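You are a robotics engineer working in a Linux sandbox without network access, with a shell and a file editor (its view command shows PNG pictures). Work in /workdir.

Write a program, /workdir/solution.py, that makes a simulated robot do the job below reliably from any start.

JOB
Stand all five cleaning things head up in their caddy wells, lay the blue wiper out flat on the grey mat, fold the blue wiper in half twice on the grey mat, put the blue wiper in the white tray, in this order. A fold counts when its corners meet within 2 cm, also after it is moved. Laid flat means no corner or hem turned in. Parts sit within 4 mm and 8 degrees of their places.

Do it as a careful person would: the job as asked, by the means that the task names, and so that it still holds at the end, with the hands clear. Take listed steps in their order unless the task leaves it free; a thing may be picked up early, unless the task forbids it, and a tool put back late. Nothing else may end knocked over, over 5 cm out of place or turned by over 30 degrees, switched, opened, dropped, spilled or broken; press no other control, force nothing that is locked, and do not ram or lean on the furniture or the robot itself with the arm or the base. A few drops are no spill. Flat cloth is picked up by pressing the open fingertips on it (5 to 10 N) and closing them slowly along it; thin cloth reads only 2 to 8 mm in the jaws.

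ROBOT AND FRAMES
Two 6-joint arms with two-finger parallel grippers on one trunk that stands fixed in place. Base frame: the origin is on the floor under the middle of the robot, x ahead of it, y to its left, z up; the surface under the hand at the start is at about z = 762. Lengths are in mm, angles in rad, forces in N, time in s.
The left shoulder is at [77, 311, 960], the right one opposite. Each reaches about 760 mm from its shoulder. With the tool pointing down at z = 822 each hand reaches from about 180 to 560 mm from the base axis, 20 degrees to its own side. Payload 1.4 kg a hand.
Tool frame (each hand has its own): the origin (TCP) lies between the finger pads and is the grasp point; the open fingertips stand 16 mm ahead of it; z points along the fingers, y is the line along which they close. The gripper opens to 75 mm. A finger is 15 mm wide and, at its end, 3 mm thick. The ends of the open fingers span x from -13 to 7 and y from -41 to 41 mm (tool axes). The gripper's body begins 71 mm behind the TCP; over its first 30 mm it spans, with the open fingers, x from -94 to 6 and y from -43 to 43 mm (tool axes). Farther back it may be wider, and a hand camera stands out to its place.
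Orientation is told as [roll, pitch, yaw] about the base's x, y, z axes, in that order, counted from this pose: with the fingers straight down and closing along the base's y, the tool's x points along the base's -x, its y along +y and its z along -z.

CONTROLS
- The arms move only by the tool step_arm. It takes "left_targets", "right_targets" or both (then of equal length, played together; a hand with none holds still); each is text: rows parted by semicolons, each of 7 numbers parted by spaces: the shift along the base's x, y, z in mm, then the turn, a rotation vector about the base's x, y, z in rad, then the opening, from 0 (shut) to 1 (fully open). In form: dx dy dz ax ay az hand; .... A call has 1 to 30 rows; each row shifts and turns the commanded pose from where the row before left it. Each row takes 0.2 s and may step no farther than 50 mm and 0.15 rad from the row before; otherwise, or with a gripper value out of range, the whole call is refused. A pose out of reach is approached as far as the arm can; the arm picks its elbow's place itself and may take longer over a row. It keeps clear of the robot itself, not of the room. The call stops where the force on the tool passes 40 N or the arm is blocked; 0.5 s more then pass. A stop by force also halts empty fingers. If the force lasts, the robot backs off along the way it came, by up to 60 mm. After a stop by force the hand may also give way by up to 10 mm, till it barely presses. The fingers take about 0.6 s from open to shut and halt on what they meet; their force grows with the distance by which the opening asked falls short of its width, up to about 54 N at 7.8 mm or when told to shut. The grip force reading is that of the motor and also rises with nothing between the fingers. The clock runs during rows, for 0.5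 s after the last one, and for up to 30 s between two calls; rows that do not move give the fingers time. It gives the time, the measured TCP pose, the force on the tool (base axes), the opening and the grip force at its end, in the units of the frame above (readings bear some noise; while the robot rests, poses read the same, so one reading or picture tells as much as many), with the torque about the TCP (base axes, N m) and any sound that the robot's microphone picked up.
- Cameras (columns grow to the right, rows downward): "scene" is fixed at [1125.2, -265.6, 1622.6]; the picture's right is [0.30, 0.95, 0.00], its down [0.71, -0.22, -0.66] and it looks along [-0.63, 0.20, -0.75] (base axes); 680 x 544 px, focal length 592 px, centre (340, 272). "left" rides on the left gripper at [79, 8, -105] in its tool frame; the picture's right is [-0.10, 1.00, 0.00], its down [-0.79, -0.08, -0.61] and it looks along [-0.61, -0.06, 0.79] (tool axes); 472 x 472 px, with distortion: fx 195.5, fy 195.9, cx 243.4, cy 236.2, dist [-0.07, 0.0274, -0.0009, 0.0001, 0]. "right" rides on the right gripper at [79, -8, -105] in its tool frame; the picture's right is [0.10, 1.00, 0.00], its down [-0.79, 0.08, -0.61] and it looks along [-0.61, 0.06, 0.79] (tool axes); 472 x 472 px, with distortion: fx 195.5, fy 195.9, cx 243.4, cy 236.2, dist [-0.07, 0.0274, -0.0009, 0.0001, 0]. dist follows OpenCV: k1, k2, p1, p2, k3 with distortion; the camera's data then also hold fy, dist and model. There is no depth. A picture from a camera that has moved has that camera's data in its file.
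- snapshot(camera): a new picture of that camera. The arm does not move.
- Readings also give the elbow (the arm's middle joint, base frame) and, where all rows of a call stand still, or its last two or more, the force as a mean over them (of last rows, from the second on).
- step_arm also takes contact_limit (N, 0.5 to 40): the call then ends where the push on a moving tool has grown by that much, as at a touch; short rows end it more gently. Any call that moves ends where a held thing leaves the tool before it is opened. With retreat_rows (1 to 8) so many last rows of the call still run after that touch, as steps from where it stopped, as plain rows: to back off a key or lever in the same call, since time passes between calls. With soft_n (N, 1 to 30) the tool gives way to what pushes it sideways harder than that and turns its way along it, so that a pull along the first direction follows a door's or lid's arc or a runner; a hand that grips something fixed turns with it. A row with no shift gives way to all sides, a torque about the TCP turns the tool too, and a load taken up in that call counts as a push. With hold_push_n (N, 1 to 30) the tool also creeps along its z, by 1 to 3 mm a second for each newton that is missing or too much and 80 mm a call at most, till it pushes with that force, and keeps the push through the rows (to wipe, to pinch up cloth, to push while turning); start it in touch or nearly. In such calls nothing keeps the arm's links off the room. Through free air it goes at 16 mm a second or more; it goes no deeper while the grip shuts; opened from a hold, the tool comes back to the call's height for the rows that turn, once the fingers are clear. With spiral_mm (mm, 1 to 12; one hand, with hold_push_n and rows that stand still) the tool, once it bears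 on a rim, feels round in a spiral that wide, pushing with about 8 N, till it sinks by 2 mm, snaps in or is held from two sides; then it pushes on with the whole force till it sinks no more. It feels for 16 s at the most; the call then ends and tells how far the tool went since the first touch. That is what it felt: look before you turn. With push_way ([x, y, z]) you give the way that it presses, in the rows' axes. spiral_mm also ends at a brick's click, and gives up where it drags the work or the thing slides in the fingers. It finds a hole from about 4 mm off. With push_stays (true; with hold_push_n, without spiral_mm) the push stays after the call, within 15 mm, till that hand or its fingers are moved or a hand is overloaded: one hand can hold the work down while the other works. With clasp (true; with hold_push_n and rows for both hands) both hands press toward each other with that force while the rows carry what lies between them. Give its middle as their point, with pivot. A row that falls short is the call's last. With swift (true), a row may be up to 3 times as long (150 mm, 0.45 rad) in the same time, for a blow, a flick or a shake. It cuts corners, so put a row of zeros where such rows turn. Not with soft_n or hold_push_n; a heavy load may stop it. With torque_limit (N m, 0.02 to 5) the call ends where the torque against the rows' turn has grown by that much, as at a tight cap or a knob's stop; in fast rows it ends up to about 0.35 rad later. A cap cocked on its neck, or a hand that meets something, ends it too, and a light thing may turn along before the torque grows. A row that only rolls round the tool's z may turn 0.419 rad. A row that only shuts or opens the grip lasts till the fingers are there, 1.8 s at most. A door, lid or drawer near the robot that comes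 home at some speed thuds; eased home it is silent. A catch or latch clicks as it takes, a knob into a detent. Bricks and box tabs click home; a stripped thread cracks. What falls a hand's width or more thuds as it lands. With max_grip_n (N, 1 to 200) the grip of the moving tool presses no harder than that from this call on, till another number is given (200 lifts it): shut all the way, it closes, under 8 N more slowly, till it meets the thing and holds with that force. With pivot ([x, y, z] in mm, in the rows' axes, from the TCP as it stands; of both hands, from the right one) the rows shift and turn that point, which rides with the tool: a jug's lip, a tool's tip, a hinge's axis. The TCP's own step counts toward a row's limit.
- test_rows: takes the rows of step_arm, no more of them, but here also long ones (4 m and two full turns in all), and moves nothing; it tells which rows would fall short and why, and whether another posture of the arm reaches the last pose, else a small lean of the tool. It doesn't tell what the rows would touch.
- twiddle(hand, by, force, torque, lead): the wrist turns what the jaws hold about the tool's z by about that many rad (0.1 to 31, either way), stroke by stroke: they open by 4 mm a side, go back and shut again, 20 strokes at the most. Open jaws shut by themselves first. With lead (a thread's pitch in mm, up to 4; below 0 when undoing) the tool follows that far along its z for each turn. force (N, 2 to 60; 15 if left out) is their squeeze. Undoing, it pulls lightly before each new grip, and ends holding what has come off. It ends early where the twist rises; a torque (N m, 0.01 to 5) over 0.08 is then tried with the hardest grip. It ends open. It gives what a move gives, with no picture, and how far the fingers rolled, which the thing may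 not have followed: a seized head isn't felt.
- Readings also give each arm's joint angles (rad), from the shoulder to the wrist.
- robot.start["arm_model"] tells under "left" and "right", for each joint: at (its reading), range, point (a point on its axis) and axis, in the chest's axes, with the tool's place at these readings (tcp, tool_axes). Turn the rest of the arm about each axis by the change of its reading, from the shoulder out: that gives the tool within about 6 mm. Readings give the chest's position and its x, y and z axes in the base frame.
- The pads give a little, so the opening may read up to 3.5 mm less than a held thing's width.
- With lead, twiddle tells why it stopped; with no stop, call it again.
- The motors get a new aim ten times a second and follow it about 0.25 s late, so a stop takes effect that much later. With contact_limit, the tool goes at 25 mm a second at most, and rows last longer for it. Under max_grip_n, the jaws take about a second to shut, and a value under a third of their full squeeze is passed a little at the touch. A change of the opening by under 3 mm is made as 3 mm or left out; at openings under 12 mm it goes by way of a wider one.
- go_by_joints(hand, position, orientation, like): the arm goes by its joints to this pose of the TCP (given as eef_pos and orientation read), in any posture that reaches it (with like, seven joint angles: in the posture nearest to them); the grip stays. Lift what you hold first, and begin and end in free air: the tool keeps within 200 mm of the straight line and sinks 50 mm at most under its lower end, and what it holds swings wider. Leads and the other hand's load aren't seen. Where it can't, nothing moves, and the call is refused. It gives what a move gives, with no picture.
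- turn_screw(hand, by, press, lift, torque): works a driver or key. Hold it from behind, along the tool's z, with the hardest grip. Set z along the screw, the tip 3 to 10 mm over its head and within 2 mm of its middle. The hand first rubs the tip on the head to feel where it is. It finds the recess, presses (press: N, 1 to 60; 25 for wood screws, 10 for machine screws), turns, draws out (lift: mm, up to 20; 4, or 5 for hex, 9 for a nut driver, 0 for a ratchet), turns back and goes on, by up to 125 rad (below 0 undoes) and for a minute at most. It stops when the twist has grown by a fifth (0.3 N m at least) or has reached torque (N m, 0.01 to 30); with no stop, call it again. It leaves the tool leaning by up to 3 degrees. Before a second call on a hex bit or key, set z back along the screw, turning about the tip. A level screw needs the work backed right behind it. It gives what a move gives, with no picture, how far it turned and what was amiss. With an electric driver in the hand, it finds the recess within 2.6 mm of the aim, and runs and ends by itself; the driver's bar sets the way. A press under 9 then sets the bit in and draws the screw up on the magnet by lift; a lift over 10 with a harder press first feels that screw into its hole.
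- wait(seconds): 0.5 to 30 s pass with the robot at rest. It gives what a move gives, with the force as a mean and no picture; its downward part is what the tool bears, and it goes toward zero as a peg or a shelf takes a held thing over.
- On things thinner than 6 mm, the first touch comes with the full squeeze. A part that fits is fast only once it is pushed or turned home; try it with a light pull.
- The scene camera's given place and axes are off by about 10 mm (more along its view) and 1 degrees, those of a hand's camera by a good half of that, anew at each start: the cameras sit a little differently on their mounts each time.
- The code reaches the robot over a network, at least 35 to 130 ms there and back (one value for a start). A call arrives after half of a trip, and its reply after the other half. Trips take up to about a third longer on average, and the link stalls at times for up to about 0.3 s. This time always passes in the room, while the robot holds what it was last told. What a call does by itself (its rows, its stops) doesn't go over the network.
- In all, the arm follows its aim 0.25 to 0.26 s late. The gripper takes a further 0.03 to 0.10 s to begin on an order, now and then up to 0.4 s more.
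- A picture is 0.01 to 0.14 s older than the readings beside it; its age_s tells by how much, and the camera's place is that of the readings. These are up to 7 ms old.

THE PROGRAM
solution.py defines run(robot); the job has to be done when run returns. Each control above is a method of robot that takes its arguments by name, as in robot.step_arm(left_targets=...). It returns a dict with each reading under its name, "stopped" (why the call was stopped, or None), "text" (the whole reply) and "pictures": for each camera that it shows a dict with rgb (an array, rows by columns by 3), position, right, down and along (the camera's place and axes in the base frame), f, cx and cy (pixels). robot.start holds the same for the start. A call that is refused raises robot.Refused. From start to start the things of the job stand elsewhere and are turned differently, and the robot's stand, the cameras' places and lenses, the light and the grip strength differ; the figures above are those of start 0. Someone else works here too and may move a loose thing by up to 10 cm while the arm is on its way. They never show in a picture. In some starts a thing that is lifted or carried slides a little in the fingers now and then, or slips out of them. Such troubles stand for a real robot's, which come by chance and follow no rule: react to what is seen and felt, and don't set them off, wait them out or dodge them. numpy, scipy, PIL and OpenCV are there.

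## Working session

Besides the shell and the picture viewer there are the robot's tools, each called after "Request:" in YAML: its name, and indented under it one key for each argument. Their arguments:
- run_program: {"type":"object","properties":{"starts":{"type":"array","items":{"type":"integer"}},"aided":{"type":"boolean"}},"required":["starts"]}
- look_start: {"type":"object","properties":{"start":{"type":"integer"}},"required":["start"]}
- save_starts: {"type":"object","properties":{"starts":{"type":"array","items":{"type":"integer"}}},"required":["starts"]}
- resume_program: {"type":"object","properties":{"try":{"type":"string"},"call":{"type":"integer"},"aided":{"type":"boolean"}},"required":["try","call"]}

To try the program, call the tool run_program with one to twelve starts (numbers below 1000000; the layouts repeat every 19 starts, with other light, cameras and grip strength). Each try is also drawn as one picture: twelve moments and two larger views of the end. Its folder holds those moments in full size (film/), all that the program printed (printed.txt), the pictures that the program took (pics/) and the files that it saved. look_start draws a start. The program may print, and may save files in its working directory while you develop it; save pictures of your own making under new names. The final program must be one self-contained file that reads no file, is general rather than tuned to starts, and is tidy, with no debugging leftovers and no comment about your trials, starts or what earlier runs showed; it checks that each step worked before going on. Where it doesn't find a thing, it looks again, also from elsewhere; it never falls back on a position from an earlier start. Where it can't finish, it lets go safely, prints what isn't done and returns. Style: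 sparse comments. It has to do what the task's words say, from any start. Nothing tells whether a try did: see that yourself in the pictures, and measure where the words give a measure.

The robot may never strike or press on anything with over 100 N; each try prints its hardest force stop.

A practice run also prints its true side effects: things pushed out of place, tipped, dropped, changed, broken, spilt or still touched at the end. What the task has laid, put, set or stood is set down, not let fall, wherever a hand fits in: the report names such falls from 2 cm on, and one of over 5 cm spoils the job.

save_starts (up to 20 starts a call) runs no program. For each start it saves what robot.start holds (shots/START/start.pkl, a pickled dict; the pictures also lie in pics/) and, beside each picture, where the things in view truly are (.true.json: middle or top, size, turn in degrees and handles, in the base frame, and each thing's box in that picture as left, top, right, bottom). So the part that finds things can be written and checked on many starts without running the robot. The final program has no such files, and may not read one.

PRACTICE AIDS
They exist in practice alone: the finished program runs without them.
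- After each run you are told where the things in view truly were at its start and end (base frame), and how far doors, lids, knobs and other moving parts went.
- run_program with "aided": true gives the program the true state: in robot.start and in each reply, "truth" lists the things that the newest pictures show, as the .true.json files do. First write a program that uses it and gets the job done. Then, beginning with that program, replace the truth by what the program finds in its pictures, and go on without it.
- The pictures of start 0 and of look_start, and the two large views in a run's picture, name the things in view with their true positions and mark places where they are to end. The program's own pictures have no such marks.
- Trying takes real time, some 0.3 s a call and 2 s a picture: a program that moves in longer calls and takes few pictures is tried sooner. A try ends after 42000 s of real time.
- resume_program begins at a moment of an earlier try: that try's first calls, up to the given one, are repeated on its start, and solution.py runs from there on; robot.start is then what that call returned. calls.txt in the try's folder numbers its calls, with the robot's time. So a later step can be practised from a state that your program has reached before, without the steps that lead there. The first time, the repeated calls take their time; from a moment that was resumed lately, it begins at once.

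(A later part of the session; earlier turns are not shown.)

```bash
cd /workdir && cat src/folds.py src/sheet.py src/main.py src/debug.py
```

```text
def blade(tip, course, pitch, gap=0.0, flip=0.0):
    """The hand on its side, pointing along the course, with its lower fingertip at this point; then turned over about x."""
    T = at_tip(vec(*tip), rot(-flip * X) @ tool_pose((0, 0, 0), course - np.pi / 2, np.pi / 2 - pitch, course)[:3, :3])
    return shifted(T, gap / 2 * T[:3, 1])


def frame_at(point, left):
    return pose(point, rot((bearing(left) - np.pi / 2) * Z))


class Folder(Wiper):
    """Folds the blue wiper and puts it away."""

    COURSES = (1.15, 1.3, 1.45, 1.57)

    def __init__(self, rig):
        super().__init__(rig)
        self.stage = 0

    @staticmethod
    def lying_down(tip):
        return [blade(tip + shift, *rest) for shift, *rest in ((8 * Z, 0.35, 0.6), (vec(4, 0, 6), 0.45, 0.55, 66))]

    @staticmethod
    def furrow(far_right, course):
        """The lower finger's way along under the strip's right end."""
        spots = (((-130, 20, 4), 0.8, 0.52), ((-129, 18, 3), course, 0.44), ((-65, 18, 3), course, 0.44), ((-62, 25, 4), course, 0.44))
        return [far_right @ blade(*spot, 66) for spot in spots]

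    def fold_once(self):
        """Lays the wiper down doubled, with the crease toward the robot; the right hand's lower finger stays under it."""
        rig, arm = self.rig, self.right
        corners = np.array([(x, y, 0) for x in (-15, 137) for y in (-155, 141)])
        places = itertools.product(self.COURSES[:3], (0.1, 0.2, 0), (20, 30, 10, 0, -15), (375, 350, 400))
        ends = ((course, pose((x, self.mat[1] + dy, MAT_TOP), rot(turn * Z))) for course, turn, dy, x in places)
        ends = [end for course, end in ends if self.on_mat(apply(end, corners), 10)
                and rig.allows({arm: end @ (self.lying_down(-133 * Y) + self.furrow(pose((140, -163, 0)), course))}, 4, gap=66)]
        self.lift_ridge(0.5)
        self.lay_doubled(self.sideways, SIDE / 2 - 21, ends)
        frame = frame_at(vec(*tip_of(arm.aim)[:2], MAT_TOP), self.left.tip - arm.tip)
        self.slip_off(self.left)
        rig.park(self.left)
        shut, opened = frame @ self.lying_down(0 * Y)
        rig.move({arm: shut}, 10)
        rig.play({arm: between(shut, opened, 8)}, {arm: np.linspace(0, 66 / 75, 9)[1:]})
        STATE["tag"] = "half"; rig.look("right")  #DBG
        size, stray, blunt = self.glance(MAT_TOP + 2).misfit(SIDE, SIDE / 2)
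        pairs(self, 1); log("NOTE misfit", round(size), round(stray), blunt.round(), self.on_mat(), (arm.tip - self.mat * Y).round(), round(bearing(frame[:3, 0]), 2))  #DBG
        if size > 25 or blunt[1:].max() > 18 or not self.on_mat():
            raise Trouble("the first fold came out askew")

    def slide(self, poses, lag=0 * Z):
        """Slides the lower finger over the mat and clamps what lies on it."""
        rig, arm = self.rig, self.right
        self.holds[arm] = None
        if not rig.move({arm: [shifted(arm.pushing(T, -1.2 * Z), lag) for T in poses]}, 7):
            raise Trouble("the finger doesn't get under the blue wiper")
        STATE["tag"] = "under"; rig.look("right"); log("NOTE under", arm.tip - tip_of(poses[-1]), arm.force)  #DBG
        shut = shifted(poses[-1], 15 * Z - arm.opening * 75 / 2 * poses[-1][:3, 1])
        shut = at_tip(tip_of(shut), shut[:3, :3] @ rot(0.05 * X))
        rig.play({arm: between(arm.aim, shut, 7)}, {arm: np.linspace(arm.opening, 0, 8)[1:]})
        rig.grip({arm: 0.0})
        STATE["tag"] = "shut"; rig.look("right"); log("NOTE clamp", arm.gap)  #DBG

    def trailing(self, left):
        """The far and near corners of the end that trails from the right hand."""
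        sheet = self.glance(MAT_TOP + 2)
        sheet.blue[(sheet.GRID - self.right.tip) @ left < 60] = 0
        sheet.trace()
        return sheet.quad()[2:]

    def fold_again(self):
        """Clamps the strip's right end in the middle, draws the strip within reach and turns the end over like a page."""
        rig, arm = self.rig, self.right
        _, far_right, far_left, _ = self.sheet.quad()
        left = unit(far_left - far_right)
        frame = frame_at(far_right, left)
        course = max(self.COURSES, key=lambda course: min(5, rig.clearance({arm: self.furrow(frame, course)}, 66).min()))
        self.slide(self.furrow(frame, course))
        self.check_holds()
        x = apply(inv(frame), arm.tip)[0]
        turn = ((-252, 42, 0.6), (-219, 58, 1.2), (-174, 62, 1.55), (-124, 62, 1.55), (-70, 50, 1.3), (-32, 22, 1.1))
        arc = lambda frame: [frame @ blade((x, y, z), course, 0.47, 0, flip) for y, z, flip in turn]
        back = next((back for back in range(0, 170, 10) if arm.reaches(arc(frame_at(far_left - (back + 40) * left, left))[-3:], 0).all()), 170)
        log("NOTE course", course, "back", back, "x", round(x))  #DBG
        if back:
            self.carry({arm: [frame @ blade((x, y, 36), course, 0.47) for y in (25, 30 - back)]}, 14)
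            STATE["tag"] = "drawn"  #DBG
            far_left, near_left = self.trailing(left)
            left = np.cross(Z, unit(far_left - near_left))
            pairs(self, "drawn")  #DBG
        self.carry({arm: arc(frame_at(far_left, left))}, 15)
        STATE["tag"] = "arc"; rig.look("scene"); log("NOTE z axis", arm.pose[:3, 2] * 10, arm.tip - far_left)  #DBG
        rig.play({arm: leaned(arm, between(arm.aim, shifted(arm.aim, 30 * left + 12 * Z), 5))}, {arm: np.linspace(0.15, 0.7, 5)})
        self.withdraw(arm)
        if not (self.folded() and self.on_mat()):
            raise Trouble("the second fold came out askew")

    def folded(self, z=MAT_TOP + 4):
        size, stray, blunt = self.survey(z).misfit(SIDE / 2, SIDE / 2)
        pairs(self, 2); log("NOTE misfit", round(size), round(stray), blunt.round(), self.on_mat())  #DBG
        return size < 21 and stray < 16 and blunt.max() < 18

    def scoop(self):
        """Clamps all four layers of the packet at its second crease."""
        rig, arm = self.rig, self.right
        near_right, far_right, far_left, near_left = self.sheet.quad()
        frame = frame_at((near_right + far_right) / 2, far_left + near_left - far_right - near_right)
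        at = lambda depth, course: frame @ blade(((depth - 75) / np.tan(course), depth, 2), course, 0.39, 66)
        course = next((course for course in self.COURSES if rig.allows({arm: [at(-18, course), at(78, course)]}, 3, gap=66)), None)
        if course is None:
            raise Trouble("there is no room to take the folded wiper")
        rig.travel(arm, shifted(at(-18, course), 50 * Z), 66 / 75)
        lag = self.lower({arm: at(-18, course)})[arm]
        self.slide([at(depth, course) for depth in (-18, -10, 78)], lag)
        self.check_holds()
        return frame[:3, 1], course

    def put_away(self):
        """Trails the packet low, crease first, over the tray's rim and draws the finger out from under it."""
        rig, arm, tray = self.rig, self.right, locate_tray(self.rig)
        tray = pose(vec(*tray[:2, 3], TABLE + 4), rot(wrap(4 * bearing(tray[:3, 0])) / 4 * Z))
        left, course = self.scoop()
        start, gate = vec(*arm.tip[:2], MAT_TOP), apply(tray, 185 * Y)
        held = lambda frame, spot, course, flip=0.5: frame @ blade(spot, course, 0, 0, flip)
        final = next((c for c in np.arange(course, 0.7, -0.05) if arm.reaches([held(tray, (0, y, 30), c) for y in (185, -50)]).all()), 0.7)
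        self.carry({arm: [held(frame_at(start, left), (0, -15, 35), course),
                          held(frame_at(0.7 * start + 0.3 * gate, left + unit(start - gate)), (0, 0, 35), final),
                          held(tray, (0, 185, 40), final), held(tray, (0, 135, 42), final)]}, 16)
        STATE["tag"] = "gate"; rig.look("scene")  #DBG
        self.carry({arm: [held(tray, (0, 90, 42), final), held(tray, (0, 45, 38), final)]}, 16)
        ring = apply(inv(tray), self.glance(TABLE + 27).ring)
        tip = apply(inv(tray), arm.tip)
        x = np.clip(tip[0] - (ring[:, 0].min() + ring[:, 0].max()) / 2, -25, 25)
        y = np.clip(tip[1] - ring[:, 1].max() + 72, -62, 0)
        log("NOTE over rim", tip.round(), ring[:, :2].min(0), ring[:, :2].max(0), round(x), round(y), course, round(final, 2))  #DBG
        ways = ({arm: [held(tray, (x, y, 22), final, flip), held(tray, (x - 25, y - 55, 46), final, flip)]} for flip in (0.5, 0.65, 0.8, 0.95))
        down, out = self.first_allowed(ways, margin=6)[arm]
        self.carry({arm: down}, 14)
        STATE["tag"] = "down"; rig.look("scene")  #DBG
        rig.play({arm: leaned(arm, between(down, out, 8))}, {arm: 0.35})
        self.withdraw(arm)
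        neat, ring = self.folded(TABLE + 8), apply(inv(tray), self.sheet.ring)
        log("NOTE in tray", ring[:, :2].min(0), ring[:, :2].max(0))  #DBG
        if not neat or np.abs(ring[:, :2]).max() > 118:
            raise Trouble("the blue wiper doesn't lie folded in the tray")

    def finish(self):
        """Goes through the stages, and begins anew where the folds have come apart."""
        stages, setbacks = (self.spread, self.fold_once, self.fold_again, self.put_away), 0
        if self.stage == 2: self.glance(MAT_TOP + 2); self.holds[self.right] = None  #DBG
        elif self.stage: self.survey(MAT_TOP + 2 * self.stage - 2)  #DBG
        while self.stage < len(stages):
            checkpoint(self.rig, "stage%d" % self.stage, stage=self.stage)  #DBG
            try:
                stages[self.stage]()
                self.stage += 1
            except Trouble as trouble:  #DBG
                log("TROUBLE SETBACK", trouble, why())  #DBG
                """  #DBG
            except Trouble:
                """  #DBG
                self.let_go()
                setbacks += 1
                if setbacks > SETBACKS or not self.stage: raise  #DBG
                if setbacks > 6 or not self.stage:
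                    raise
                if self.stage < 3 or not self.folded():
                    self.stage = 0
def crossing(first, second):
    """Where two level lines, each a point and a direction, meet."""
    (p, u), (q, v) = first, second
    sine = np.cross(u, v)[2]
    return p + u * np.cross(q - p, v)[2] / (sine if abs(sine) > 1e-3 else 1e-3)


def line_through(points):
    ux, uy, x, y = cv2.fitLine(np.float32(points[:, :2]), cv2.DIST_HUBER, 2.0, 0.01, 0.01).ravel()
    return vec(x, y, MAT_TOP), vec(ux, uy, 0)


Corner = namedtuple("Corner", "index point inward angle")


class Sheet:
    """The wiper's outline as seen from above, pieced together from pictures."""

    CELL = 2.0
    GRID = np.stack(np.meshgrid(np.arange(140, 900, CELL), np.arange(-720, 520, CELL), [MAT_TOP], indexing="ij"), -1)[:, :, 0]

    def __init__(self, view, solids=(), z=MAT_TOP):
        self.z = z
        self.blue = view.evidence(self.GRID + (z + 1.5 - MAT_TOP) * Z, "wiper")[0]
        for solid in solids:
            self.blue[solid.gap(self.GRID + 5 * Z) < 5] = 0
        self.trace()

    def refine(self, view, centre, radius=90):
        """Takes a part of the outline from a closer picture; what stands up is cut back by both pictures."""
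        near = np.linalg.norm((self.GRID - centre)[..., :2], axis=-1) < radius
        blue, shown = view.evidence(self.GRID[near] + (self.z + 1.5 - MAT_TOP) * Z, "wiper")
        if shown[self.blue[near] > 0.5].any() and blue[shown & (self.blue[near] > 0.5)].mean() < 0.4:
            raise Trouble("the blue wiper isn't where it was seen")
        self.blue[near] = np.where(shown, np.minimum(blue, ndimage.maximum_filter(self.blue, 9)[near]), self.blue[near])
        self.trace()

    def trace(self):
        mask = cv2.morphologyEx(np.uint8(self.blue > 0.55), cv2.MORPH_OPEN, np.ones((2, 2), np.uint8), anchor=(0, 0))
        mask = np.roll(mask, (1, 1), (0, 1))
        contour = max(cv2.findContours(mask, cv2.RETR_EXTERNAL, cv2.CHAIN_APPROX_NONE)[0], key=cv2.contourArea, default=None)
        if contour is None or cv2.contourArea(contour) * self.CELL ** 2 < 4000:
            raise Trouble("the blue wiper isn't in sight")
        ring = ndimage.gaussian_filter1d(self.GRID[contour[:, 0, 1], contour[:, 0, 0]], 1.0, axis=0, mode="wrap")
        twice = np.cross(ring, np.roll(ring, -1, 0))[:, 2].sum()
        ring = np.concatenate([ring, ring[:1]])[::1 if twice > 0 else -1]
        run = np.r_[0, np.cumsum(np.linalg.norm(np.diff(ring, axis=0), axis=1))]
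        self.ring = np.stack([np.interp(np.arange(0, run[-1], self.CELL), run, ring[:, k]) for k in range(3)], 1)
        self.area = abs(twice) / 2 + run[-1] * self.CELL / 2
        self.box = np.c_[cv2.boxPoints(cv2.minAreaRect(np.float32(self.ring[:, :2]))), np.full(4, MAT_TOP)]
        self.middle = self.box.mean(0)
        self.corners = self.find_corners()

    def stretch(self, first, last):
        return self.ring[np.arange(first, first + (last - first) % len(self.ring) + 1) % len(self.ring)]

    def find_corners(self):
        before, after = (unit(np.roll(self.ring, k, 0) - self.ring) for k in (12, -12))
        angles = np.arctan2(np.cross(after, before)[:, 2], (after * before).sum(1)) % (2 * np.pi)
        corners = []
        for k in np.flatnonzero((angles == ndimage.minimum_filter1d(angles, 21, mode="wrap")) & (angles < 2.5)):
            point = crossing(line_through(self.stretch(k - 14, k - 3)), line_through(self.stretch(k + 3, k + 14)))
            corners.append(Corner(k, point if norm(point - self.ring[k]) < 7 else self.ring[k], unit(before[k] + after[k]), angles[k]))
        return corners

    def corner_near(self, point):
        return min(self.corners, key=lambda corner: norm(corner.point - point) + 15 * corner.angle)

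    def edge_point(self, point, out):
        """The outermost place of the outline on a line through the point."""
        aside = np.abs(np.cross(self.ring - point, out)[:, 2])
        reach = ((self.ring - point) @ out)[aside < max(6, aside.min() + 1)]
        return point + out * np.median(reach[reach > reach.max() - 8])

    def quad(self):
        """The corners at which the outline's sides would meet: near right, far right, far left, near left."""
        corners = self.box[np.argsort([bearing(corner - self.middle) for corner in self.box])]
        for reach in (40, 20):
            lines = []
            for a, b in zip(corners, np.roll(corners, -1, 0)):
                along, across = (self.ring - a) @ (b - a) / norm(b - a) ** 2, np.cross(self.ring - a, unit(b - a))[:, 2]
                side = self.ring[(np.abs(along - 0.5) < 0.42) & (np.abs(across) < reach)]
                lines.append(line_through(side) if len(side) > 20 else (a, unit(b - a)))
            corners = np.array([crossing(lines[k - 1], lines[k]) for k in range(4)])
        return corners

    def misfit(self, length, width):
        """By how many mm the outline departs from a rectangle: in its sides' lengths, in their course, and at each corner."""
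        corners = self.quad()
        ends = np.roll(corners, -1, 0)
        sides = np.linalg.norm(ends - corners, axis=1)
        size = min(np.abs(sides - np.tile(pair, 2)).max() for pair in ((length, width), (width, length)))
        gaps = np.linalg.norm(self.ring[:, None] - corners, axis=2)
        strays = np.abs([np.cross(self.ring - a, unit(b - a))[:, 2] for a, b in zip(corners, ends)]).min(0)
        return float(size), float(strays[gaps.min(1) > 30].max()), gaps.min(0)
def prepare(rig):
    """Finds the mat and the tray, and measures both arms against the mat."""
    if not rig.find_mat():
        rig.park()
        if not rig.find_mat():
            raise Trouble("the grey mat isn't in sight")
    rig.park(rig.left)
    for arm in (rig.right, rig.left):
        rig.calibrate(arm)
        e = arm.error; log(arm.side, len(arm.sightings), len(arm.tips), np.degrees(e[:6]), e[6:9], np.degrees(e[9:12]), e[12:15], np.degrees(e[15:18]))  #DBG
        rig.park(arm)
    locate_tray(rig)
    checkpoint(rig, "cal")  #DBG


def work(rig, undone):
    """Does the job, striking each step off the list once the pictures show it done."""
    if not RESUME: prepare(rig)  #DBG
    if "stage" not in STATE.get("more", {}): left = Stower(rig).stow_all(); log("LEFT", left); seats(rig)  #DBG
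    else: left = []  #DBG
    """  #DBG
    prepare(rig)
    left = Stower(rig).stow_all()
    """  #DBG
    if left:
        raise Trouble("not in the caddy: " + ", ".join(left))
    del undone[0]
    folder = Folder(rig)
    folder.__dict__.update(STATE.get("more", {}))  #DBG
    try:
        folder.finish()
    finally:
        del undone[:folder.stage]


def run(robot):
    undone = ["standing the cleaning things in their wells", "laying the blue wiper out flat", "the first fold",
              "the second fold", "putting the blue wiper in the tray"]
    rig, STATE["more"] = restore(robot) if RESUME else (Rig(Spy(robot)), {})  #DBG
    """  #DBG
    rig = Rig(robot)
    """  #DBG
    try:
        work(rig, undone)
    except (Trouble, robot.Refused) as trouble:
        print(f"Stopped: {trouble}.")
        log("TROUBLE END", trouble, why())  #DBG
        with suppress(Trouble, robot.Refused):
            rig.park()
    except Exception: import traceback; log(traceback.format_exc()[-700:]); print("EXCEPTION")  #DBG
    log("NOTE END", len(undone)); dump(rig)  #DBG
    print("Not done: " + "; ".join(undone) + "." if undone else "The job is done.")
import pickle, os, base64, zlib
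np.set_printoptions(precision=1, suppress=True, linewidth=200)
LOG = []
STATE = {}
def log(*a):
    with open("dbg.txt", "a") as f:
        print("[%.0f #%d]" % (STATE["rig"].reply.get("t", 0), STATE["rig"].robot.n) if "rig" in STATE else "", *a, file=f)
class Spy:
    def __init__(s, robot):
        s.r = robot; s.start = robot.start; s.Refused = robot.Refused; s.truth = robot.start.get("truth"); s.n = 0
    def __getattr__(s, name):
        f = getattr(s.r, name)
        def call(**k):
            r = f(**k); s.n += 1
            if name == "snapshot": s.truth = r.get("truth")
            return r
        return call
def record(rig, view, picture):
    STATE["rig"] = rig
    view.number = rig.robot.n
    LOG.append(dict(n=rig.robot.n, cam=view.name, view=view, lens={k: v for k, v in picture.items() if k != "rgb"}, gain=rig.gains[view.name].copy(),
                    truth=rig.robot.truth, tools={s: a.pose for s, a in rig.arms.items()}, gaps={s: a.gap for s, a in rig.arms.items()},
                    joints={s: a.joints for s, a in rig.arms.items()}, t=rig.reply.get("t"), tag=STATE.get("tag")))
    for e in LOG[-12:-11]:
        if "view" in e: e["pose"] = e.pop("view").pose
def dump(rig, **more):
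    out = [{**{k: v for k, v in e.items() if k != "view"}, **({"pose": e["view"].pose} if "view" in e else {})} for e in LOG]
    arms = {s: dict(error=a.error, doubt=a.doubt, mount=a.mount, tips=[t[:2] for t in a.tips], sightings=a.sightings) for s, a in rig.arms.items()}
    start = {k: v for k, v in rig.robot.start.items() if k != "pictures"}
    pickle.dump(dict(log=out, arms=arms, mat=rig.mat.pose if rig.mat else None, scene=rig.scene_pose, start=start, gains=rig.gains, **more), open("log.pkl", "wb"))
def truth(rig, name):
    return next((t for t in rig.robot.truth or [] if name in t["name"]), None)
def checkpoint(rig, name, **more):
    """Saves what a resumed run needs."""
    st = STATE.get("start") or rig.robot.start
    start = {k: v for k, v in st.items() if k not in ("pictures", "text")}
    start["pictures"] = {c: {**p, "rgb": np.zeros((4, 4, 3), np.uint8)} for c, p in st["pictures"].items()}
    arms = {s: dict(error=a.error, doubt=a.doubt, sightings=a.sightings, tips=[t[:2] for t in a.tips], opening=a.opening, command=a.command) for s, a in rig.arms.items()}
    pickle.dump(dict(n=rig.robot.n, t=rig.reply.get('t', 0), start=start, arms=arms, mat=rig.mat.pose, scene=rig.scene_pose, gains=rig.gains, solids={n: b.pose for n, b in rig.solids.items()}, more=more), open(f"cp_{rig.robot.n:04d}_{name}.pkl", "wb"))
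def restore(robot):
    Ds = [pickle.loads(zlib.decompress(base64.b64decode(r))) for r in RESUME]
    D = min(Ds, key=lambda D: sum(norm(np.array(D['start']['arm_model'][s]['tcp']) * 0 + D['arms'][s]['command'][:3, 3] - robot.start[s + '_eef_pos']) for s in SIDES) + 10 * abs(D.get('t', 0) - robot.start['t']))
    spy = Spy(robot); now = spy.start; spy.start = STATE["start"] = D["start"]; spy.n = D["n"]
    rig = Rig(spy); STATE["rig"] = rig
    rig.mat, rig.scene_pose, rig.gains = Body(MAT, D["mat"]), D["scene"], D["gains"]
    rig.solids = {n: Body({**SHAPES, 'caddy': CADDY, 'tray': TRAY, 'rest': REST}[n], T) for n, T in D.get('solids', {}).items()}
    rig.note(now)
    for s, a in rig.arms.items():
        a.__dict__.update(D["arms"][s]); v = View(D["start"]["pictures"][s]); a.tips = [(*t, v.pixels) for t in a.tips]
    return rig, D["more"]
def fixed(rig, p):
    c = np.array(next(t for t in rig.robot.start['truth'] if t['name'] == 'grey mat')['top']); c[2] = MAT_TOP
    return apply(rig.mat.pose @ inv(pose(c)), p)
def own_corners(rig):
    t = truth(rig, 'blue wiper')
    return t and fixed(rig, np.array(t['own_corners']))
def report(w):
    t = truth(w.rig, 'blue wiper'); S = w.sheet
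    if not t: return log('SURVEY area %.2f' % (S.area / SIDE ** 2), np.hstack(S.misfit(SIDE, SIDE)).round())
    c = STATE['own'] = own_corners(w.rig); d = np.linalg.norm(c[:, None] - c, axis=2); q = S.quad()
    log('SURVEY open', t['lies_open'], 'area %.2f' % (S.area / SIDE ** 2), 'misfit', np.hstack(S.misfit(SIDE, SIDE)).round(), 'quad', np.linalg.norm(q - np.roll(q, 1, 0), axis=1).round(),
        'D', d[np.triu_indices(4, 1)].round(), 'z', (c[:, 2] - MAT_TOP).round(), 'top', t['top_z'])
def miss_of(w):
    if 'own' not in STATE: return ''
    return np.linalg.norm(w.sheet.quad()[:, None] - STATE['own'], axis=2).min(1).round()
def pairs(w, tag):
    c = own_corners(w.rig)
    if c is None: return log('PAIRS', tag, 'unseen')
    d = np.linalg.norm(c[:, None] - c, axis=2)[np.triu_indices(4, 1)]; e = np.linalg.norm((c[:, None] - c)[..., :2], axis=2)[np.triu_indices(4, 1)]
    log('PAIRS', tag, d[d < 100].round(), 'xy', e[d < 100].round(), 'rel', (c - vec(*c[0, :2], MAT_TOP)).round().astype(int).tolist())
def judge(w, what, *points):
    LOG[-1].setdefault('marks', []).extend(points)
    if 'own' in STATE:
        d = np.linalg.norm((np.array(points)[:, None] - STATE['own'])[..., :2], axis=2); log('CHOICE', what, d.argmin(1), d.min(1).round())
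def why():
    if 'asked' not in STATE: return ''
    rig, paths, o = STATE['asked']; b = {a: a.balls(np.array(paths[a]) if a in paths else [a.aim], o.get('gap')) for a in rig.arms.values()}; out = []
    for a, p in paths.items():
        q = a.joints_for(np.array(p)); m = a.chain.margin(q); j = np.minimum(q - a.chain.range[:, 0] - vec(0, 0, .25, 0, .1, 0), a.chain.range[:, 1] - q)[m.argmin()].argmin()
        near = min((room(b[a], [s]).min(), n) for n, s in rig.solids.items())
        out.append('%s reach %.2f %d/%d j%d beam %.0f room %.0f %s' % (a.side[0], m.min(), m.argmin(), len(m), j, room(b[a], []).min(), *near))
    return '; '.join(out) + ' apart %.0f' % apart(*b.values()).min()
RESUME = None
def compare(rig, tag, name, b, *more):
    t = truth(rig, name)
    if b is None: return log(tag, name, 'NONE')
    LOG[-1].setdefault('bodies', {})[name] = b.pose
    d = '' if not t else '%s tilt %.0f/%.0f' % (apply(b.pose, t['size'][2] / 2 * Z) - fixed(rig, np.array(t['centre'])), np.degrees(np.arccos(b.pose[2, 2])), t['tilt'])
    log(tag, name.split()[-1][:3], 's%.2f f%.0f u%.2f' % (b.share, b.found, b.support), d, *more)
def seats(rig):
    T = {}
    for e in LOG[-6:]: T.update({t['name']: t for t in e['truth'] or []})
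    if 'cleaning caddy' not in T: return
    c = T['cleaning caddy']; C = pose(c['centre'], rot(np.radians(c['yaw']) * Z)); out = []
    for n in SHAPES:
        t = next((t for k, t in T.items() if n in k), None)
        out.append(n.split()[1][:3] + (' ?' if not t else ' %s t%.0f' % ((apply(inv(C), t['centre']) - vec(WELLS[n][0], 0, t['size'][2] / 2 - 18)).round().astype(int).tolist(), t['tilt'])))
    log('SEATS', *out)
def trace(rig, arm, rows, o):
    with open('trace.txt', 'a') as f:
        q = arm.chain.inverse(arm.command)
        print('#%d %.1f %s n%d' % (rig.robot.n, rig.reply['t'], arm.side[0], len(rows)), 'd', np.sum(rows, 0)[:3], 'lag', (arm.command - arm.reading)[:3, 3], 'q', np.degrees(q - arm.joints).round(2).tolist(), 'F', arm.force, o or '', rig.reply['stopped'] or '', file=f)
SETBACKS = 1
```

```bash
cd /workdir && cat src/rig.py src/space.py src/arm.py
```

```text
class Trouble(Exception):
    """Something that the current step can't cope with."""


def between(A, B, count):
    twist = twist_between(A, B)
    return [nudged(A, twist * (k + 1) / count) for k in range(count)]


def steps_for(A, B, speed):
    twist = twist_between(A, B)
    return max(1, int(np.ceil(max(norm(twist[:3]) / speed, norm(twist[3:]) * 335 / speed))))


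def find_square(view, colour, half, z):
    """Pose of the level rectangle of this colour that stands out best from the table."""
    cell, best = 6.0, (-1.0, None)
    ticks = np.arange(-150, 151) * cell
    for yaw in np.radians(np.arange(-45, 45, 5)):
        frame = pose((450, 0, z), rot(yaw * Z))
        points = apply(frame, np.stack(np.meshgrid(ticks, ticks, [0], indexing="ij"), -1)[:, :, 0])
        own, table = (view.evidence(points, name)[0] for name in (colour, "table"))
        inner, outer = (tuple(np.round(2 * (np.array(half)[::-1] + more) / cell).astype(int) | 1) for more in (-3, 20))
        total = lambda image, size: cv2.boxFilter(image, -1, size, normalize=False, borderType=cv2.BORDER_CONSTANT)
        ring = (total(table - own, outer) - total(table - own, inner)) / (np.prod(outer) - np.prod(inner))
        score = (total(own - table, inner) / np.prod(inner) + ring) / 2
        at = np.unravel_index(score.argmax(), score.shape)
        if score[at] > best[0]:
            best = (float(score[at]), pose(points[at], frame[:3, :3]))
    return best[1]


class Rig:
    """The robot: motion in true poses, and pictures with true camera poses."""

    def __init__(self, robot):
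        self.robot = robot
        self.arms = {side: Arm(robot.start, side) for side in SIDES}
        self.left, self.right = self.arms["left"], self.arms["right"]
        self.gains = {camera: vec(1.06, 1, 1) for camera in ("scene", *SIDES)}
        self.scene_pose = self.mat = None
        self.solids = {}
        self.reply = robot.start

    def other(self, arm):
        return self.right if arm is self.left else self.left

    def note(self, reply):
        self.reply = reply
        for arm in self.arms.values():
            arm.take(reply)

    def wait(self, seconds):
        self.note(self.robot.wait(seconds=seconds))

    def play(self, paths, openings=None, **options):
        """Plays one row for each true pose; False if the robot stopped or fell short."""
        count = max(len(path) for path in paths.values())
        commands, grips = {}, {}
        for arm, path in paths.items():
            path = np.array(list(path) + [path[-1]] * (count - len(path)))
            joints = arm.joints_for(path)
            if (arm.chain.margin(joints) < min(-0.03, arm.chain.margin(arm.joints) - 0.03)).any():
                raise Trouble(f"a move lies beyond the {arm.side} arm's reach")
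            commands[arm] = arm.chain.forward(joints)
            grips[arm] = np.broadcast_to((openings or {}).get(arm, arm.opening), count)
        rows = {arm: [] for arm in paths}
        for k in range(count):
            before = {arm: commands[arm][k - 1] if k else arm.command for arm in paths}
            parts = max(steps_for(before[arm], commands[arm][k], 147 if options.get("swift") else 49) for arm in paths)
            for arm in paths:
                twist = twist_between(before[arm], commands[arm][k]) / parts
                twist[np.abs(twist) < vec(*[0.02] * 3, *[1e-4] * 3)] = 0
                rows[arm] += [np.r_[twist, grips[arm][k]]] * parts
        for first in range(0, len(rows[arm]), 30):
            batch = {arm: rows[arm][first:first + 30] for arm in paths}
            text = {arm.side + "_targets": ";".join(" ".join(f"{v:.5f}" for v in row) for row in batch[arm]) for arm in paths}
            self.note(self.robot.step_arm(**text, **options))
            stopped = self.reply["stopped"] or any("out of reach" in key for key in self.reply)
            for arm in paths:
                arm.opening = batch[arm][-1][6]
                for row in batch[arm]:
                    arm.command = nudged(arm.command, row[:6])
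                trace(self, arm, batch[arm], options)  #DBG
                if stopped or "hold_push_n" in options or "soft_n" in options:
                    arm.command = arm.reading
                if stopped and np.ptp(grips[arm]):
                    arm.opening = min(1.0, arm.gap / 75)
            if stopped:
                log("stopped", self.reply["stopped"], [self.reply[key] for key in self.reply if "out of reach" in key])  #DBG
                return False
        return True

    def plan(self, goals, speed=40, starts=None):
        """Straight moves, together, through one pose or a list of poses for each arm."""
        stops = {arm: [starts[arm] if starts else arm.aim, *np.reshape(goal, (-1, 4, 4))] for arm, goal in goals.items()}
        paths = {arm: [] for arm in goals}
        for k in range(1, len(next(iter(stops.values())))):
            count = max(steps_for(way[k - 1], way[k], speed) for way in stops.values())
            for arm, way in stops.items():
                paths[arm] += between(way[k - 1], way[k], count)
        return paths

    def move(self, goals, speed=40, openings=None, **options):
        return self.play(self.plan(goals, speed), openings, **options)

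    def clearance(self, paths, gap=None, skip=()):
        """For each row, the least distance of the moving arms from the things, the trunk and each other."""
        solids = [body for name, body in self.solids.items() if name not in skip]
        balls = {arm: arm.balls(paths[arm], gap) if arm in paths else arm.balls([arm.aim]) for arm in self.arms.values()}
        return np.min([apart(*balls.values()) - 10] + [room(balls[arm], solids) for arm in paths], 0)

    def allows(self, paths, margin=6, **options):
        STATE["asked"] = (self, paths, options)  #DBG
        return all(arm.reaches(path, 0.02).all() for arm, path in paths.items()) and self.clearance(paths, **options).min() > margin

    def travel(self, arm, goal, opening=None):
        """Swings the arm to a pose, over or round what is in the way."""
        if arm.tip[2] < TABLE + 35:
            self.play({arm: leaned(arm, between(arm.aim, shifted(arm.aim, 60 * Z), 3))})
        start, gap = arm.aim, max(arm.gap, 75 * (opening or 0))
        lowest = lambda path: np.min((lambda centres, radii: centres[..., 2] - radii)(*arm.balls(path, gap)), -1)
        floor = min(TABLE + 80, lowest([start, goal]).min() - 3)
        ends = self.clearance({arm: [start, goal]}, gap)
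        if ends[1] < -4:
            raise Trouble(f"there is no room for the {arm.side} arm")
        raised = lambda T, z, aside=0: leaned(arm, shifted(T, vec(0, aside * arm.sign, max(0, z - T[2, 3]))))[0]
        ways = [[]] + [[raised(start, z, aside), raised(goal, z, aside)] for aside in (0, 70) for z in (860, 920, 980, 1040)]
        ways += [[raised(start, z), self.rest_pose(arm), raised(goal, z)] for z in (920, 1020)]
        for margin in (min(25, ends.min() - 3), min(8, ends.min() - 5)):
            for way in ways:
                stops = [start, *way, goal]
                path = np.concatenate([self.joint_path(arm, a, b) for a, b in zip(stops, stops[1:])])
                if self.allows({arm: path}, margin, gap=gap) and lowest(path).min() > floor:
                    if self.play({arm: path}, None if opening is None else {arm: opening}):
                        return
                    raise Trouble(f"the {arm.side} arm was stopped on its way")
        raise Trouble(f"there is no free way for the {arm.side} arm")

    def settle(self, goals, within=1.2, tries=3):
        """Aims beyond the goals by what the joints' friction holds the tools back."""
        for _ in range(tries):
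            misses = {arm: level(tip_of(goal) - arm.tip) for arm, goal in goals.items()}
            aims = {arm: [shifted(arm.aim, miss)] for arm, miss in misses.items() if within < norm(miss) < 15}
            if not aims:
                break
            self.play(aims)

    def joint_path(self, arm, start, goal, speed=42):
        first, last = arm.joints_for(np.array([start, goal]))
        rough = arm.tool_at(np.linspace(first, last, 7))
        count = max(steps_for(a, b, speed / 6) for a, b in zip(rough, rough[1:]))
        return arm.tool_at(np.linspace(first, last, count + 1)[1:])

    def grip(self, openings, rows=1, **options):
        still = {arm: [arm.aim] * rows for arm in openings}
        ramps = {arm: np.linspace(arm.opening, value, rows + 1)[1:] for arm, value in openings.items()}
        return self.play(still, ramps, **options)

    def look(self, camera, picture=None):
        picture = picture or self.robot.snapshot(camera=camera)["pictures"][camera]
        view = View(picture, self.gains[camera])
        view.name = camera
        if camera in self.arms:
            arm = self.arms[camera]
            view.pose = arm.pose @ arm.true_mount()
            for corners in (PALM, finger_corners(arm.gap, -1), finger_corners(arm.gap, 1)):
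                view.cover(apply(arm.pose, corners))
        elif self.scene_pose is not None:
            view.pose = self.scene_pose
        for arm in self.arms.values():
            if arm.side != camera and self.scene_pose is not None:
                view.cover_balls(*arm.balls(arm.pose))
        record(self, view, picture)  #DBG
        return view

    def balance(self, view):
        ticks = np.linspace(-0.9, 0.9, 25)
        points = apply(self.mat.pose, np.stack(np.meshgrid(*np.outer(MAT_HALF, ticks), [0]), -1).reshape(-1, 3))
        pixels = view.project(points)
        colours = view.sample(pixels[view.shows(pixels)])
        colours = colours[likeness(colours, "white") > 0.1]
        if len(colours) > 40:
            grey = np.median(colours, 0)
            self.gains[view.name] = self.gains[view.name] * (140 if view.name == "scene" else grey[1]) / grey

    def find_mat(self):
        """Finds the mat, which then is the landmark for all cameras."""
        view = self.look("scene")
        self.mat = Body(MAT, find_square(view, "white", MAT_HALF, MAT_TOP))
        self.balance(view)
        view, fits = self.look("scene"), []
        for shift in (0, 35 * X, -35 * X, 35 * Y, -35 * Y):
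            mat = Body(MAT, shifted(self.mat.pose, shift), spread_of((15, 15, 0.01), (0.001, 0.001, 4)))
            view.pose, view.spread = view.told, spread_of(10, 0.7)
            align([view], [mat], (14, 8, 4, 2, 2))
            fits.append((mat.share, mat.pose, view.pose))
            if mat.share > 0.75:
                break
        share, self.mat.pose, place = max(fits, key=lambda fit: fit[0])
        log("mat share %.2f" % share, len(fits))  #DBG
        self.scene_pose = place if share > 0.5 else None
        return share > 0.5

    def learn(self, arm):
        """Takes a picture with the hand's camera and improves the arm's model from the mat in it."""
        view = self.look(arm.side)
        self.register(arm, view)
        return view

    def register(self, arm, view):
        told, spread, wide = view.pose, arm.camera_spread(arm.joints), spread_of(25, 4)
        doubt = np.sqrt(np.diag(spread))
        starts = [(told, spread, 4 + 3 * doubt[:3].max() + 630 * doubt[3:].max()), (told, wide, 28)]
        if not arm.sightings:
            starts += [(shifted(told, self.mat.pose[:3, 3] - find_square(view, "white", MAT_HALF, MAT_TOP)[:3, 3]), wide, 40)]
        found = share = 0
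        for view.pose, view.spread, reach in starts:
            align([view], [self.mat], [r for r in (40, 28, 18, 12, 8, 5) if r <= reach] + [3, 2, 2])
            if self.mat.found > 1.12 * found:
                found, share, best = self.mat.found, self.mat.share, (view.pose, view.info)
            if share > 0.88:
                break
        view.pose, view.spread = told, None
        log("register", arm.side, "found %.0f share %.2f" % (found, share), found and twist_between(told, best[0]) * vec(1, 1, 1, 57.3, 57.3, 57.3))  #DBG
        if found < 50 or share < 0.5:
            return False
        view.pose, view.info = best
        if not self.left.sightings + self.right.sightings:
            # The hand knows its place better than the scene camera knows the mat's.
            shift = level((arm.reading - view.pose @ inv(arm.mount))[:3, 3])
            view.pose, self.mat.pose, self.scene_pose = (shifted(T, shift) for T in (view.pose, self.mat.pose, self.scene_pose))
        arm.add_sighting(view, arm.joints)
        arm.calibrate()
        return True

    def calibrate(self, arm):
        """Shows the mat to the hand's camera from several postures."""
        centre, side = self.mat.pose[:3, 3], arm.sign
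        looks = [(-20, 20, 235, 0.0, 0.15, 0.0), (10, 110, 200, -0.9, 0.3, -0.6), (30, -40, 180, 0.7, 0.35, 0.0),
                 (110, 90, 190, -1.5, 0.55, 0.0), (-70, 120, 170, -0.5, 0.5, -1.6), (-60, 10, 240, 0.2, 0.55, 0.2),
                 (-40, 170, 230, -1.3, 0.3, 1.0), (230, 30, 155, -0.3, 0.45, -0.3)]
        for x, y, z, yaw, lean, way in looks:
            place = centre + vec(x, y * side, z)
            place[0] = max(place[0], 350)
            for back in range(0, 300, 15):
                goal = tool_pose(place - back * unit((place - arm.chain.base) * vec(1, 1, 0)), yaw * side, lean, way * side)
                if arm.reaches(goal, 0.08):
                    self.play({arm: self.joint_path(arm, arm.aim, goal)}, {arm: 1.0})
                    self.wait(0.5)
                    view = self.look(arm.side)
                    if self.register(arm, view):
                        if len(arm.sightings) == 1:
                            self.balance(view)
                        arm.add_fingertips(view)
                    break
        if len(arm.sightings) < 3:
            raise Trouble(f"the {arm.side} hand's camera could not be calibrated on the mat")
        arm.calibrate()

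    def rest_pose(self, arm):
        return tool_pose((270, 440 * arm.sign, 1010), 0.5 * arm.sign, 0.15, 0.6 * arm.sign)

    def park(self, *arms):
        for arm in arms or sorted(self.arms.values(), key=lambda arm: arm.tip[0]):
            if norm(twist_between(arm.aim, self.rest_pose(arm))) > 5:
                self.travel(arm, self.rest_pose(arm))
def apart(first, second):
    """Least distance between two arms' balls, for each of their poses."""
    (a, ra), (b, rb) = ((centres[..., radii > 3.5, :], radii[radii > 3.5]) for centres, radii in (first, second))
    squares = (a ** 2).sum(-1)[..., None] + (b ** 2).sum(-1)[..., None, :] - 2 * a @ np.swapaxes(b, -1, -2)
    return (np.sqrt(np.maximum(squares, 0)) - ra[:, None] - rb).min((-1, -2))


def nearness(balls, solid):
    centres, radii = balls
    near = np.linalg.norm(centres - solid.pose[:3, 3], axis=-1) < radii + solid.shape.length + solid.shape.radius + 40
    gap = np.full(near.shape, 200.0)
    gap[near] = solid.gap(centres[near])
    return (gap - radii).min(-1)


def room(balls, solids):
    """Least distance of the balls from the robot's trunk and these bodies, for each pose."""
    centres, radii = balls
    gaps = [(BEAM.gap(centres[..., :-12, :]) - radii[:-12]).min(-1) - 8, BEAM.gap(centres[..., -13, :]) - 48]
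    return np.min(gaps + [nearness(balls, solid) for solid in solids], 0)


def level(v):
    return np.asarray(v) * vec(1, 1, 0)


def tip_of(T):
    return T[..., :3, :3] @ TIP + T[..., :3, 3]


def at_tip(tip, R):
    """Tool poses of orientation R that have the fingertips at this point."""
    place = tip - R[..., :3, :3] @ TIP
    T = np.zeros(place.shape[:-1] + (4, 4))
    T[..., :3, :3], T[..., :3, 3], T[..., 3, 3] = R[..., :3, :3], place, 1
    return T


def leaned(arm, path, square=False, margin=0.1):
    """The poses, leaned outward no more than the arm's reach asks; if square, only about the line of the fingertips."""
    path = np.reshape(path, (-1, 4, 4))
    tips = tip_of(path)
    axes = -path[:, :3, 1] if square else np.cross(unit(level(tips - arm.chain.base)), Z)

    def by(leans):
        turned = Rotation.from_rotvec((axes * leans[..., None]).reshape(-1, 3)).as_matrix()
        return at_tip(tips, turned.reshape(leans.shape + (3, 3)) @ path[:, :3, :3])

    leans = np.arange(0, 1.5, 0.05)
    margins = arm.chain.margin(arm.joints_for(by(np.tile(leans[:, None], len(path)))))
    least = leans[(np.minimum(margins, margin) - leans[:, None] * 1e-3).argmax(0)]
    if len(path) > 2:
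        least[:-1] = ndimage.uniform_filter1d(ndimage.maximum_filter1d(least, 3), 3)[:-1]
    return by(least)
FINGERTIP, TIP = vec(5.1, 39.1, 16.0), vec(2, 0, 15)
# A finger is a triangular plate. Along the tool's z: its far edge and its half thickness.
FINGER = [(13.5, -9, 2), (8, -13, 2.5), (1, -19, 3.2), (-7, -26, 4.2), (-16, -35, 5.6), (-27, -48, 7.7),
          (-40, -66, 10.2), (-58, -94, 13.5)]
PALM = np.array(list(itertools.product((-95, -18), (-50, 50), (-62, -230))), float)


def hand_balls(gap):
    """Balls (x, y, z, radius) that fill the hand, in the tool frame."""
    balls = [(x, way * (gap / 2 + r), z, r) for z, edge, r in FINGER for way in (-1, 1)
             for x in np.linspace(edge + r, 7 - r, 5)]
    balls += [(x, y, -87, 18) for x in (-82, -57, -32, -8) for y in (-28, 0, 28)]
    balls += [(-44, 0, z, 31) for z in (-110, -140, -170, -200)]
    return np.array(balls + [(5, 0, -123, 7), (25, 0, -123, 7), (45, 0, -123, 7), (81, 0, -121, 23)], float)


def finger_corners(gap, way):
    """Corners of a solid a little larger than one finger, in the tool frame."""
    sections = [(17.5, -6, 2)] + FINGER
    return np.array([(x, way * (gap / 2 + y), z) for z, edge, r in sections for x in (edge - 1, 9) for y in (-2, 2 * r + 2)])


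class Arm:
    """One arm, with a model of how its true pose departs from the readings, learned from its camera."""

    # Joint offsets, base shift and turn, camera shift and turn, sag, play.
    USUAL = np.r_[np.zeros(10), np.radians(-0.6), np.zeros(7), np.radians([0.05, 0.08, 0.4, 0.21, 0.17])]
    DOUBT = np.r_[np.radians([0.5, 0.5, 0.8, 4, 3, 4]), 18, 10, 4, np.radians([0.25, 0.6, 1.2]),
                  4, 4, 9, np.radians([0.45] * 3), np.radians([0.03, 0.06, 0.2, 0.15, 0.12])]
    STIFFNESS = vec(80, 80, 80, 10, 10, 10)

    def __init__(self, start, side):
        self.side, self.sign = side, 1 if side == "left" else -1
        self.chain = Chain(start, side)
        self.error, self.doubt = self.USUAL.copy(), np.diag(self.DOUBT ** 2)
        self.sightings, self.tips = [], []
        self.opening, self.load = 1.0, np.zeros((0, 4))
        self.take(start)
        self.command = self.reading
        self.mount = inv(self.reading) @ View(start["pictures"][side]).told
        self.calibrate()

    def take(self, reply):
        get = lambda key: np.array(reply[f"{self.side}_{key}"], float)
        self.reading = pose(get("eef_pos"), Rotation.from_euler("xyz", get("orientation")).as_matrix() @ TOOL_DOWN)
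        self.joints = self.chain.inverse(self.reading)
        self.force, self.gap, self.squeeze = get("contact_force"), float(get("finger_gap")), float(get("finger_force"))

    def slack(self, q, error):
        loads = self.chain.loads(q)
        slack = error[:6] + loads * np.r_[0, error[18:21], 0, 0]
        return slack + np.tanh(loads * 10) * np.r_[0, 0, 0, error[21:23], 0]

    def footing(self, error):
        return nudged(pose(self.chain.base), error[6:12]) @ pose(-self.chain.base)

    def tool_at(self, q, error=None):
        error = self.error if error is None else error
        return self.footing(error) @ self.chain.forward(q + self.slack(q, error))

    def true_mount(self, error=None):
        return self.mount @ nudged(np.eye(4), (self.error if error is None else error)[12:18])

    def joints_for(self, T):
        q = self.chain.inverse(inv(self.footing(self.error)) @ T)
        return q - self.slack(q - self.slack(q, self.error), self.error)

    def pushing(self, T, force, point=TIP):
        """The aim at which the soft joints make the tool, held up at T, push with this force."""
        q = self.joints_for(T)
        tool, points, axes = self.chain.frames(q)
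        torques = (np.cross(apply(tool, point) - points, force) * axes).sum(1) / 1000
        return self.tool_at(q + torques / self.STIFFNESS)

    def reaches(self, T, margin=0.04):
        return self.chain.margin(self.joints_for(np.asarray(T))) > margin

    def balls(self, T, gap=None):
        """Centres and radii of balls that fill the load, the hand and the arm at tool poses T."""
        hand = np.r_[self.load, hand_balls(self.gap if gap is None else gap)]
        T = np.asarray(T)
        points = self.chain.frames(self.joints_for(T))[1]
        links = [points[..., j, :] * (1 - f) + points[..., j + 1, :] * f for j in (1, 2) for f in (0.2, 0.4, 0.6, 0.8, 1)]
        links = np.stack(links + [points[..., 4, :], points[..., 0, :]], -2) + self.error[6:9]
        centres = hand[:, :3] @ np.swapaxes(T[..., :3, :3], -1, -2) + T[..., None, :3, 3]
        return np.concatenate([centres, links], -2), np.r_[hand[:, 3], [44] * 10, 60, 50]

    @property
    def pose(self):
        return self.tool_at(self.joints)

    @property
    def aim(self):
        return self.tool_at(self.chain.inverse(self.command))

    @property
    def tip(self):
        return apply(self.pose, TIP)

    def camera_spread(self, q):
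        camera = lambda error: self.tool_at(q, error) @ self.true_mount(error)
        now = camera(self.error)
        J = np.array([twist_between(now, camera(self.error + step)) for step in np.diag(self.DOUBT) * 0.01]).T
        J /= self.DOUBT * 0.01
        return J @ self.doubt @ J.T + spread_of(0.7, 0.15)

    def add_sighting(self, view, q):
        noise = spread_of(0.4, 0.1)
        values, vectors = np.linalg.eigh(view.info @ np.linalg.inv(np.eye(6) + noise @ view.info))
        self.sightings.append((q, view.pose, (vectors * np.sqrt(np.maximum(values, 0))).T))

    def add_fingertips(self, view):
        """Measures the points of the open fingers where they stand against the mat."""
        for way in (-1, 1):
            point = FINGERTIP * vec(1, way, 1)
            u, v = np.round(view.pixels(apply(inv(self.true_mount()), point))).astype(int)
            patch = view.image[v - 24:v + 25, u - 22:u + 23].mean(2)
            dark = cv2.resize(patch, None, fx=4, fy=4, interpolation=cv2.INTER_CUBIC) < 0.68 * np.median(patch[:8])
            labels = ndimage.label(dark)[0]
            dark &= labels == np.bincount(labels[-1], dark[-1]).argmax()
            rows = np.flatnonzero(dark.any(1))
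            if len(rows) and 8 < rows[0] < 170 and np.median(view.map("mat")[v - 24:v + 4, u - 22:u + 23]) > 0.7:
                columns = np.nonzero(dark[rows[0]:rows[0] + 8])[1]
                if np.ptp(columns) < 32 and not dark[:rows[0] + 12, [0, -1]].any():
                    apex = (vec(columns.mean(), rows[0] - 0.5) + 0.5) / 4 - 0.5 + (u - 22, v - 24)
                    self.tips.append((point, apex, view.pixels))

    def calibrate(self):
        # In the middle of its field the grasp point is read nearly right, however the hand is tilted.
        middle = tool_pose((400, 280 * self.sign, 850))
        blank = (self.chain.inverse(middle), np.eye(4), np.zeros((6, 6)))
        q, seen, roots = (np.array(column) for column in zip(blank, *self.sightings))
        near = lambda apex, reach: sum(norm(apex - tip[1]) < reach for tip in self.tips)
        agreeing = [tip for tip in self.tips if 2 * near(tip[1], 2) > near(tip[1], 55)]

        def misses(scaled):
            error = self.USUAL + scaled * self.DOUBT
            mount, tools = self.true_mount(error), self.tool_at(q, error)
            cameras = tools @ mount
            turn = Rotation.from_matrix(cameras[:, :3, :3] @ seen[:, :3, :3].transpose(0, 2, 1)).as_rotvec()
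            twist = np.c_[cameras[:, :3, 3] - seen[:, :3, 3], turn]
            tips = [(pixels(apply(inv(mount), point)) - apex) / 0.6 for point, apex, pixels in agreeing]
            return np.r_[(roots @ twist[..., None]).ravel(), np.ravel(tips), (tools[0] - middle)[:3, 3] / 6, scaled]

        first = (self.error - self.USUAL) / self.DOUBT
        fit = optimize.least_squares(misses, first, loss="soft_l1", f_scale=2.5, max_nfev=15)
        self.error = self.USUAL + fit.x * self.DOUBT
        self.doubt = np.linalg.inv(fit.jac.T @ fit.jac + 0.1 * np.eye(len(first))) * np.outer(self.DOUBT, self.DOUBT)
```

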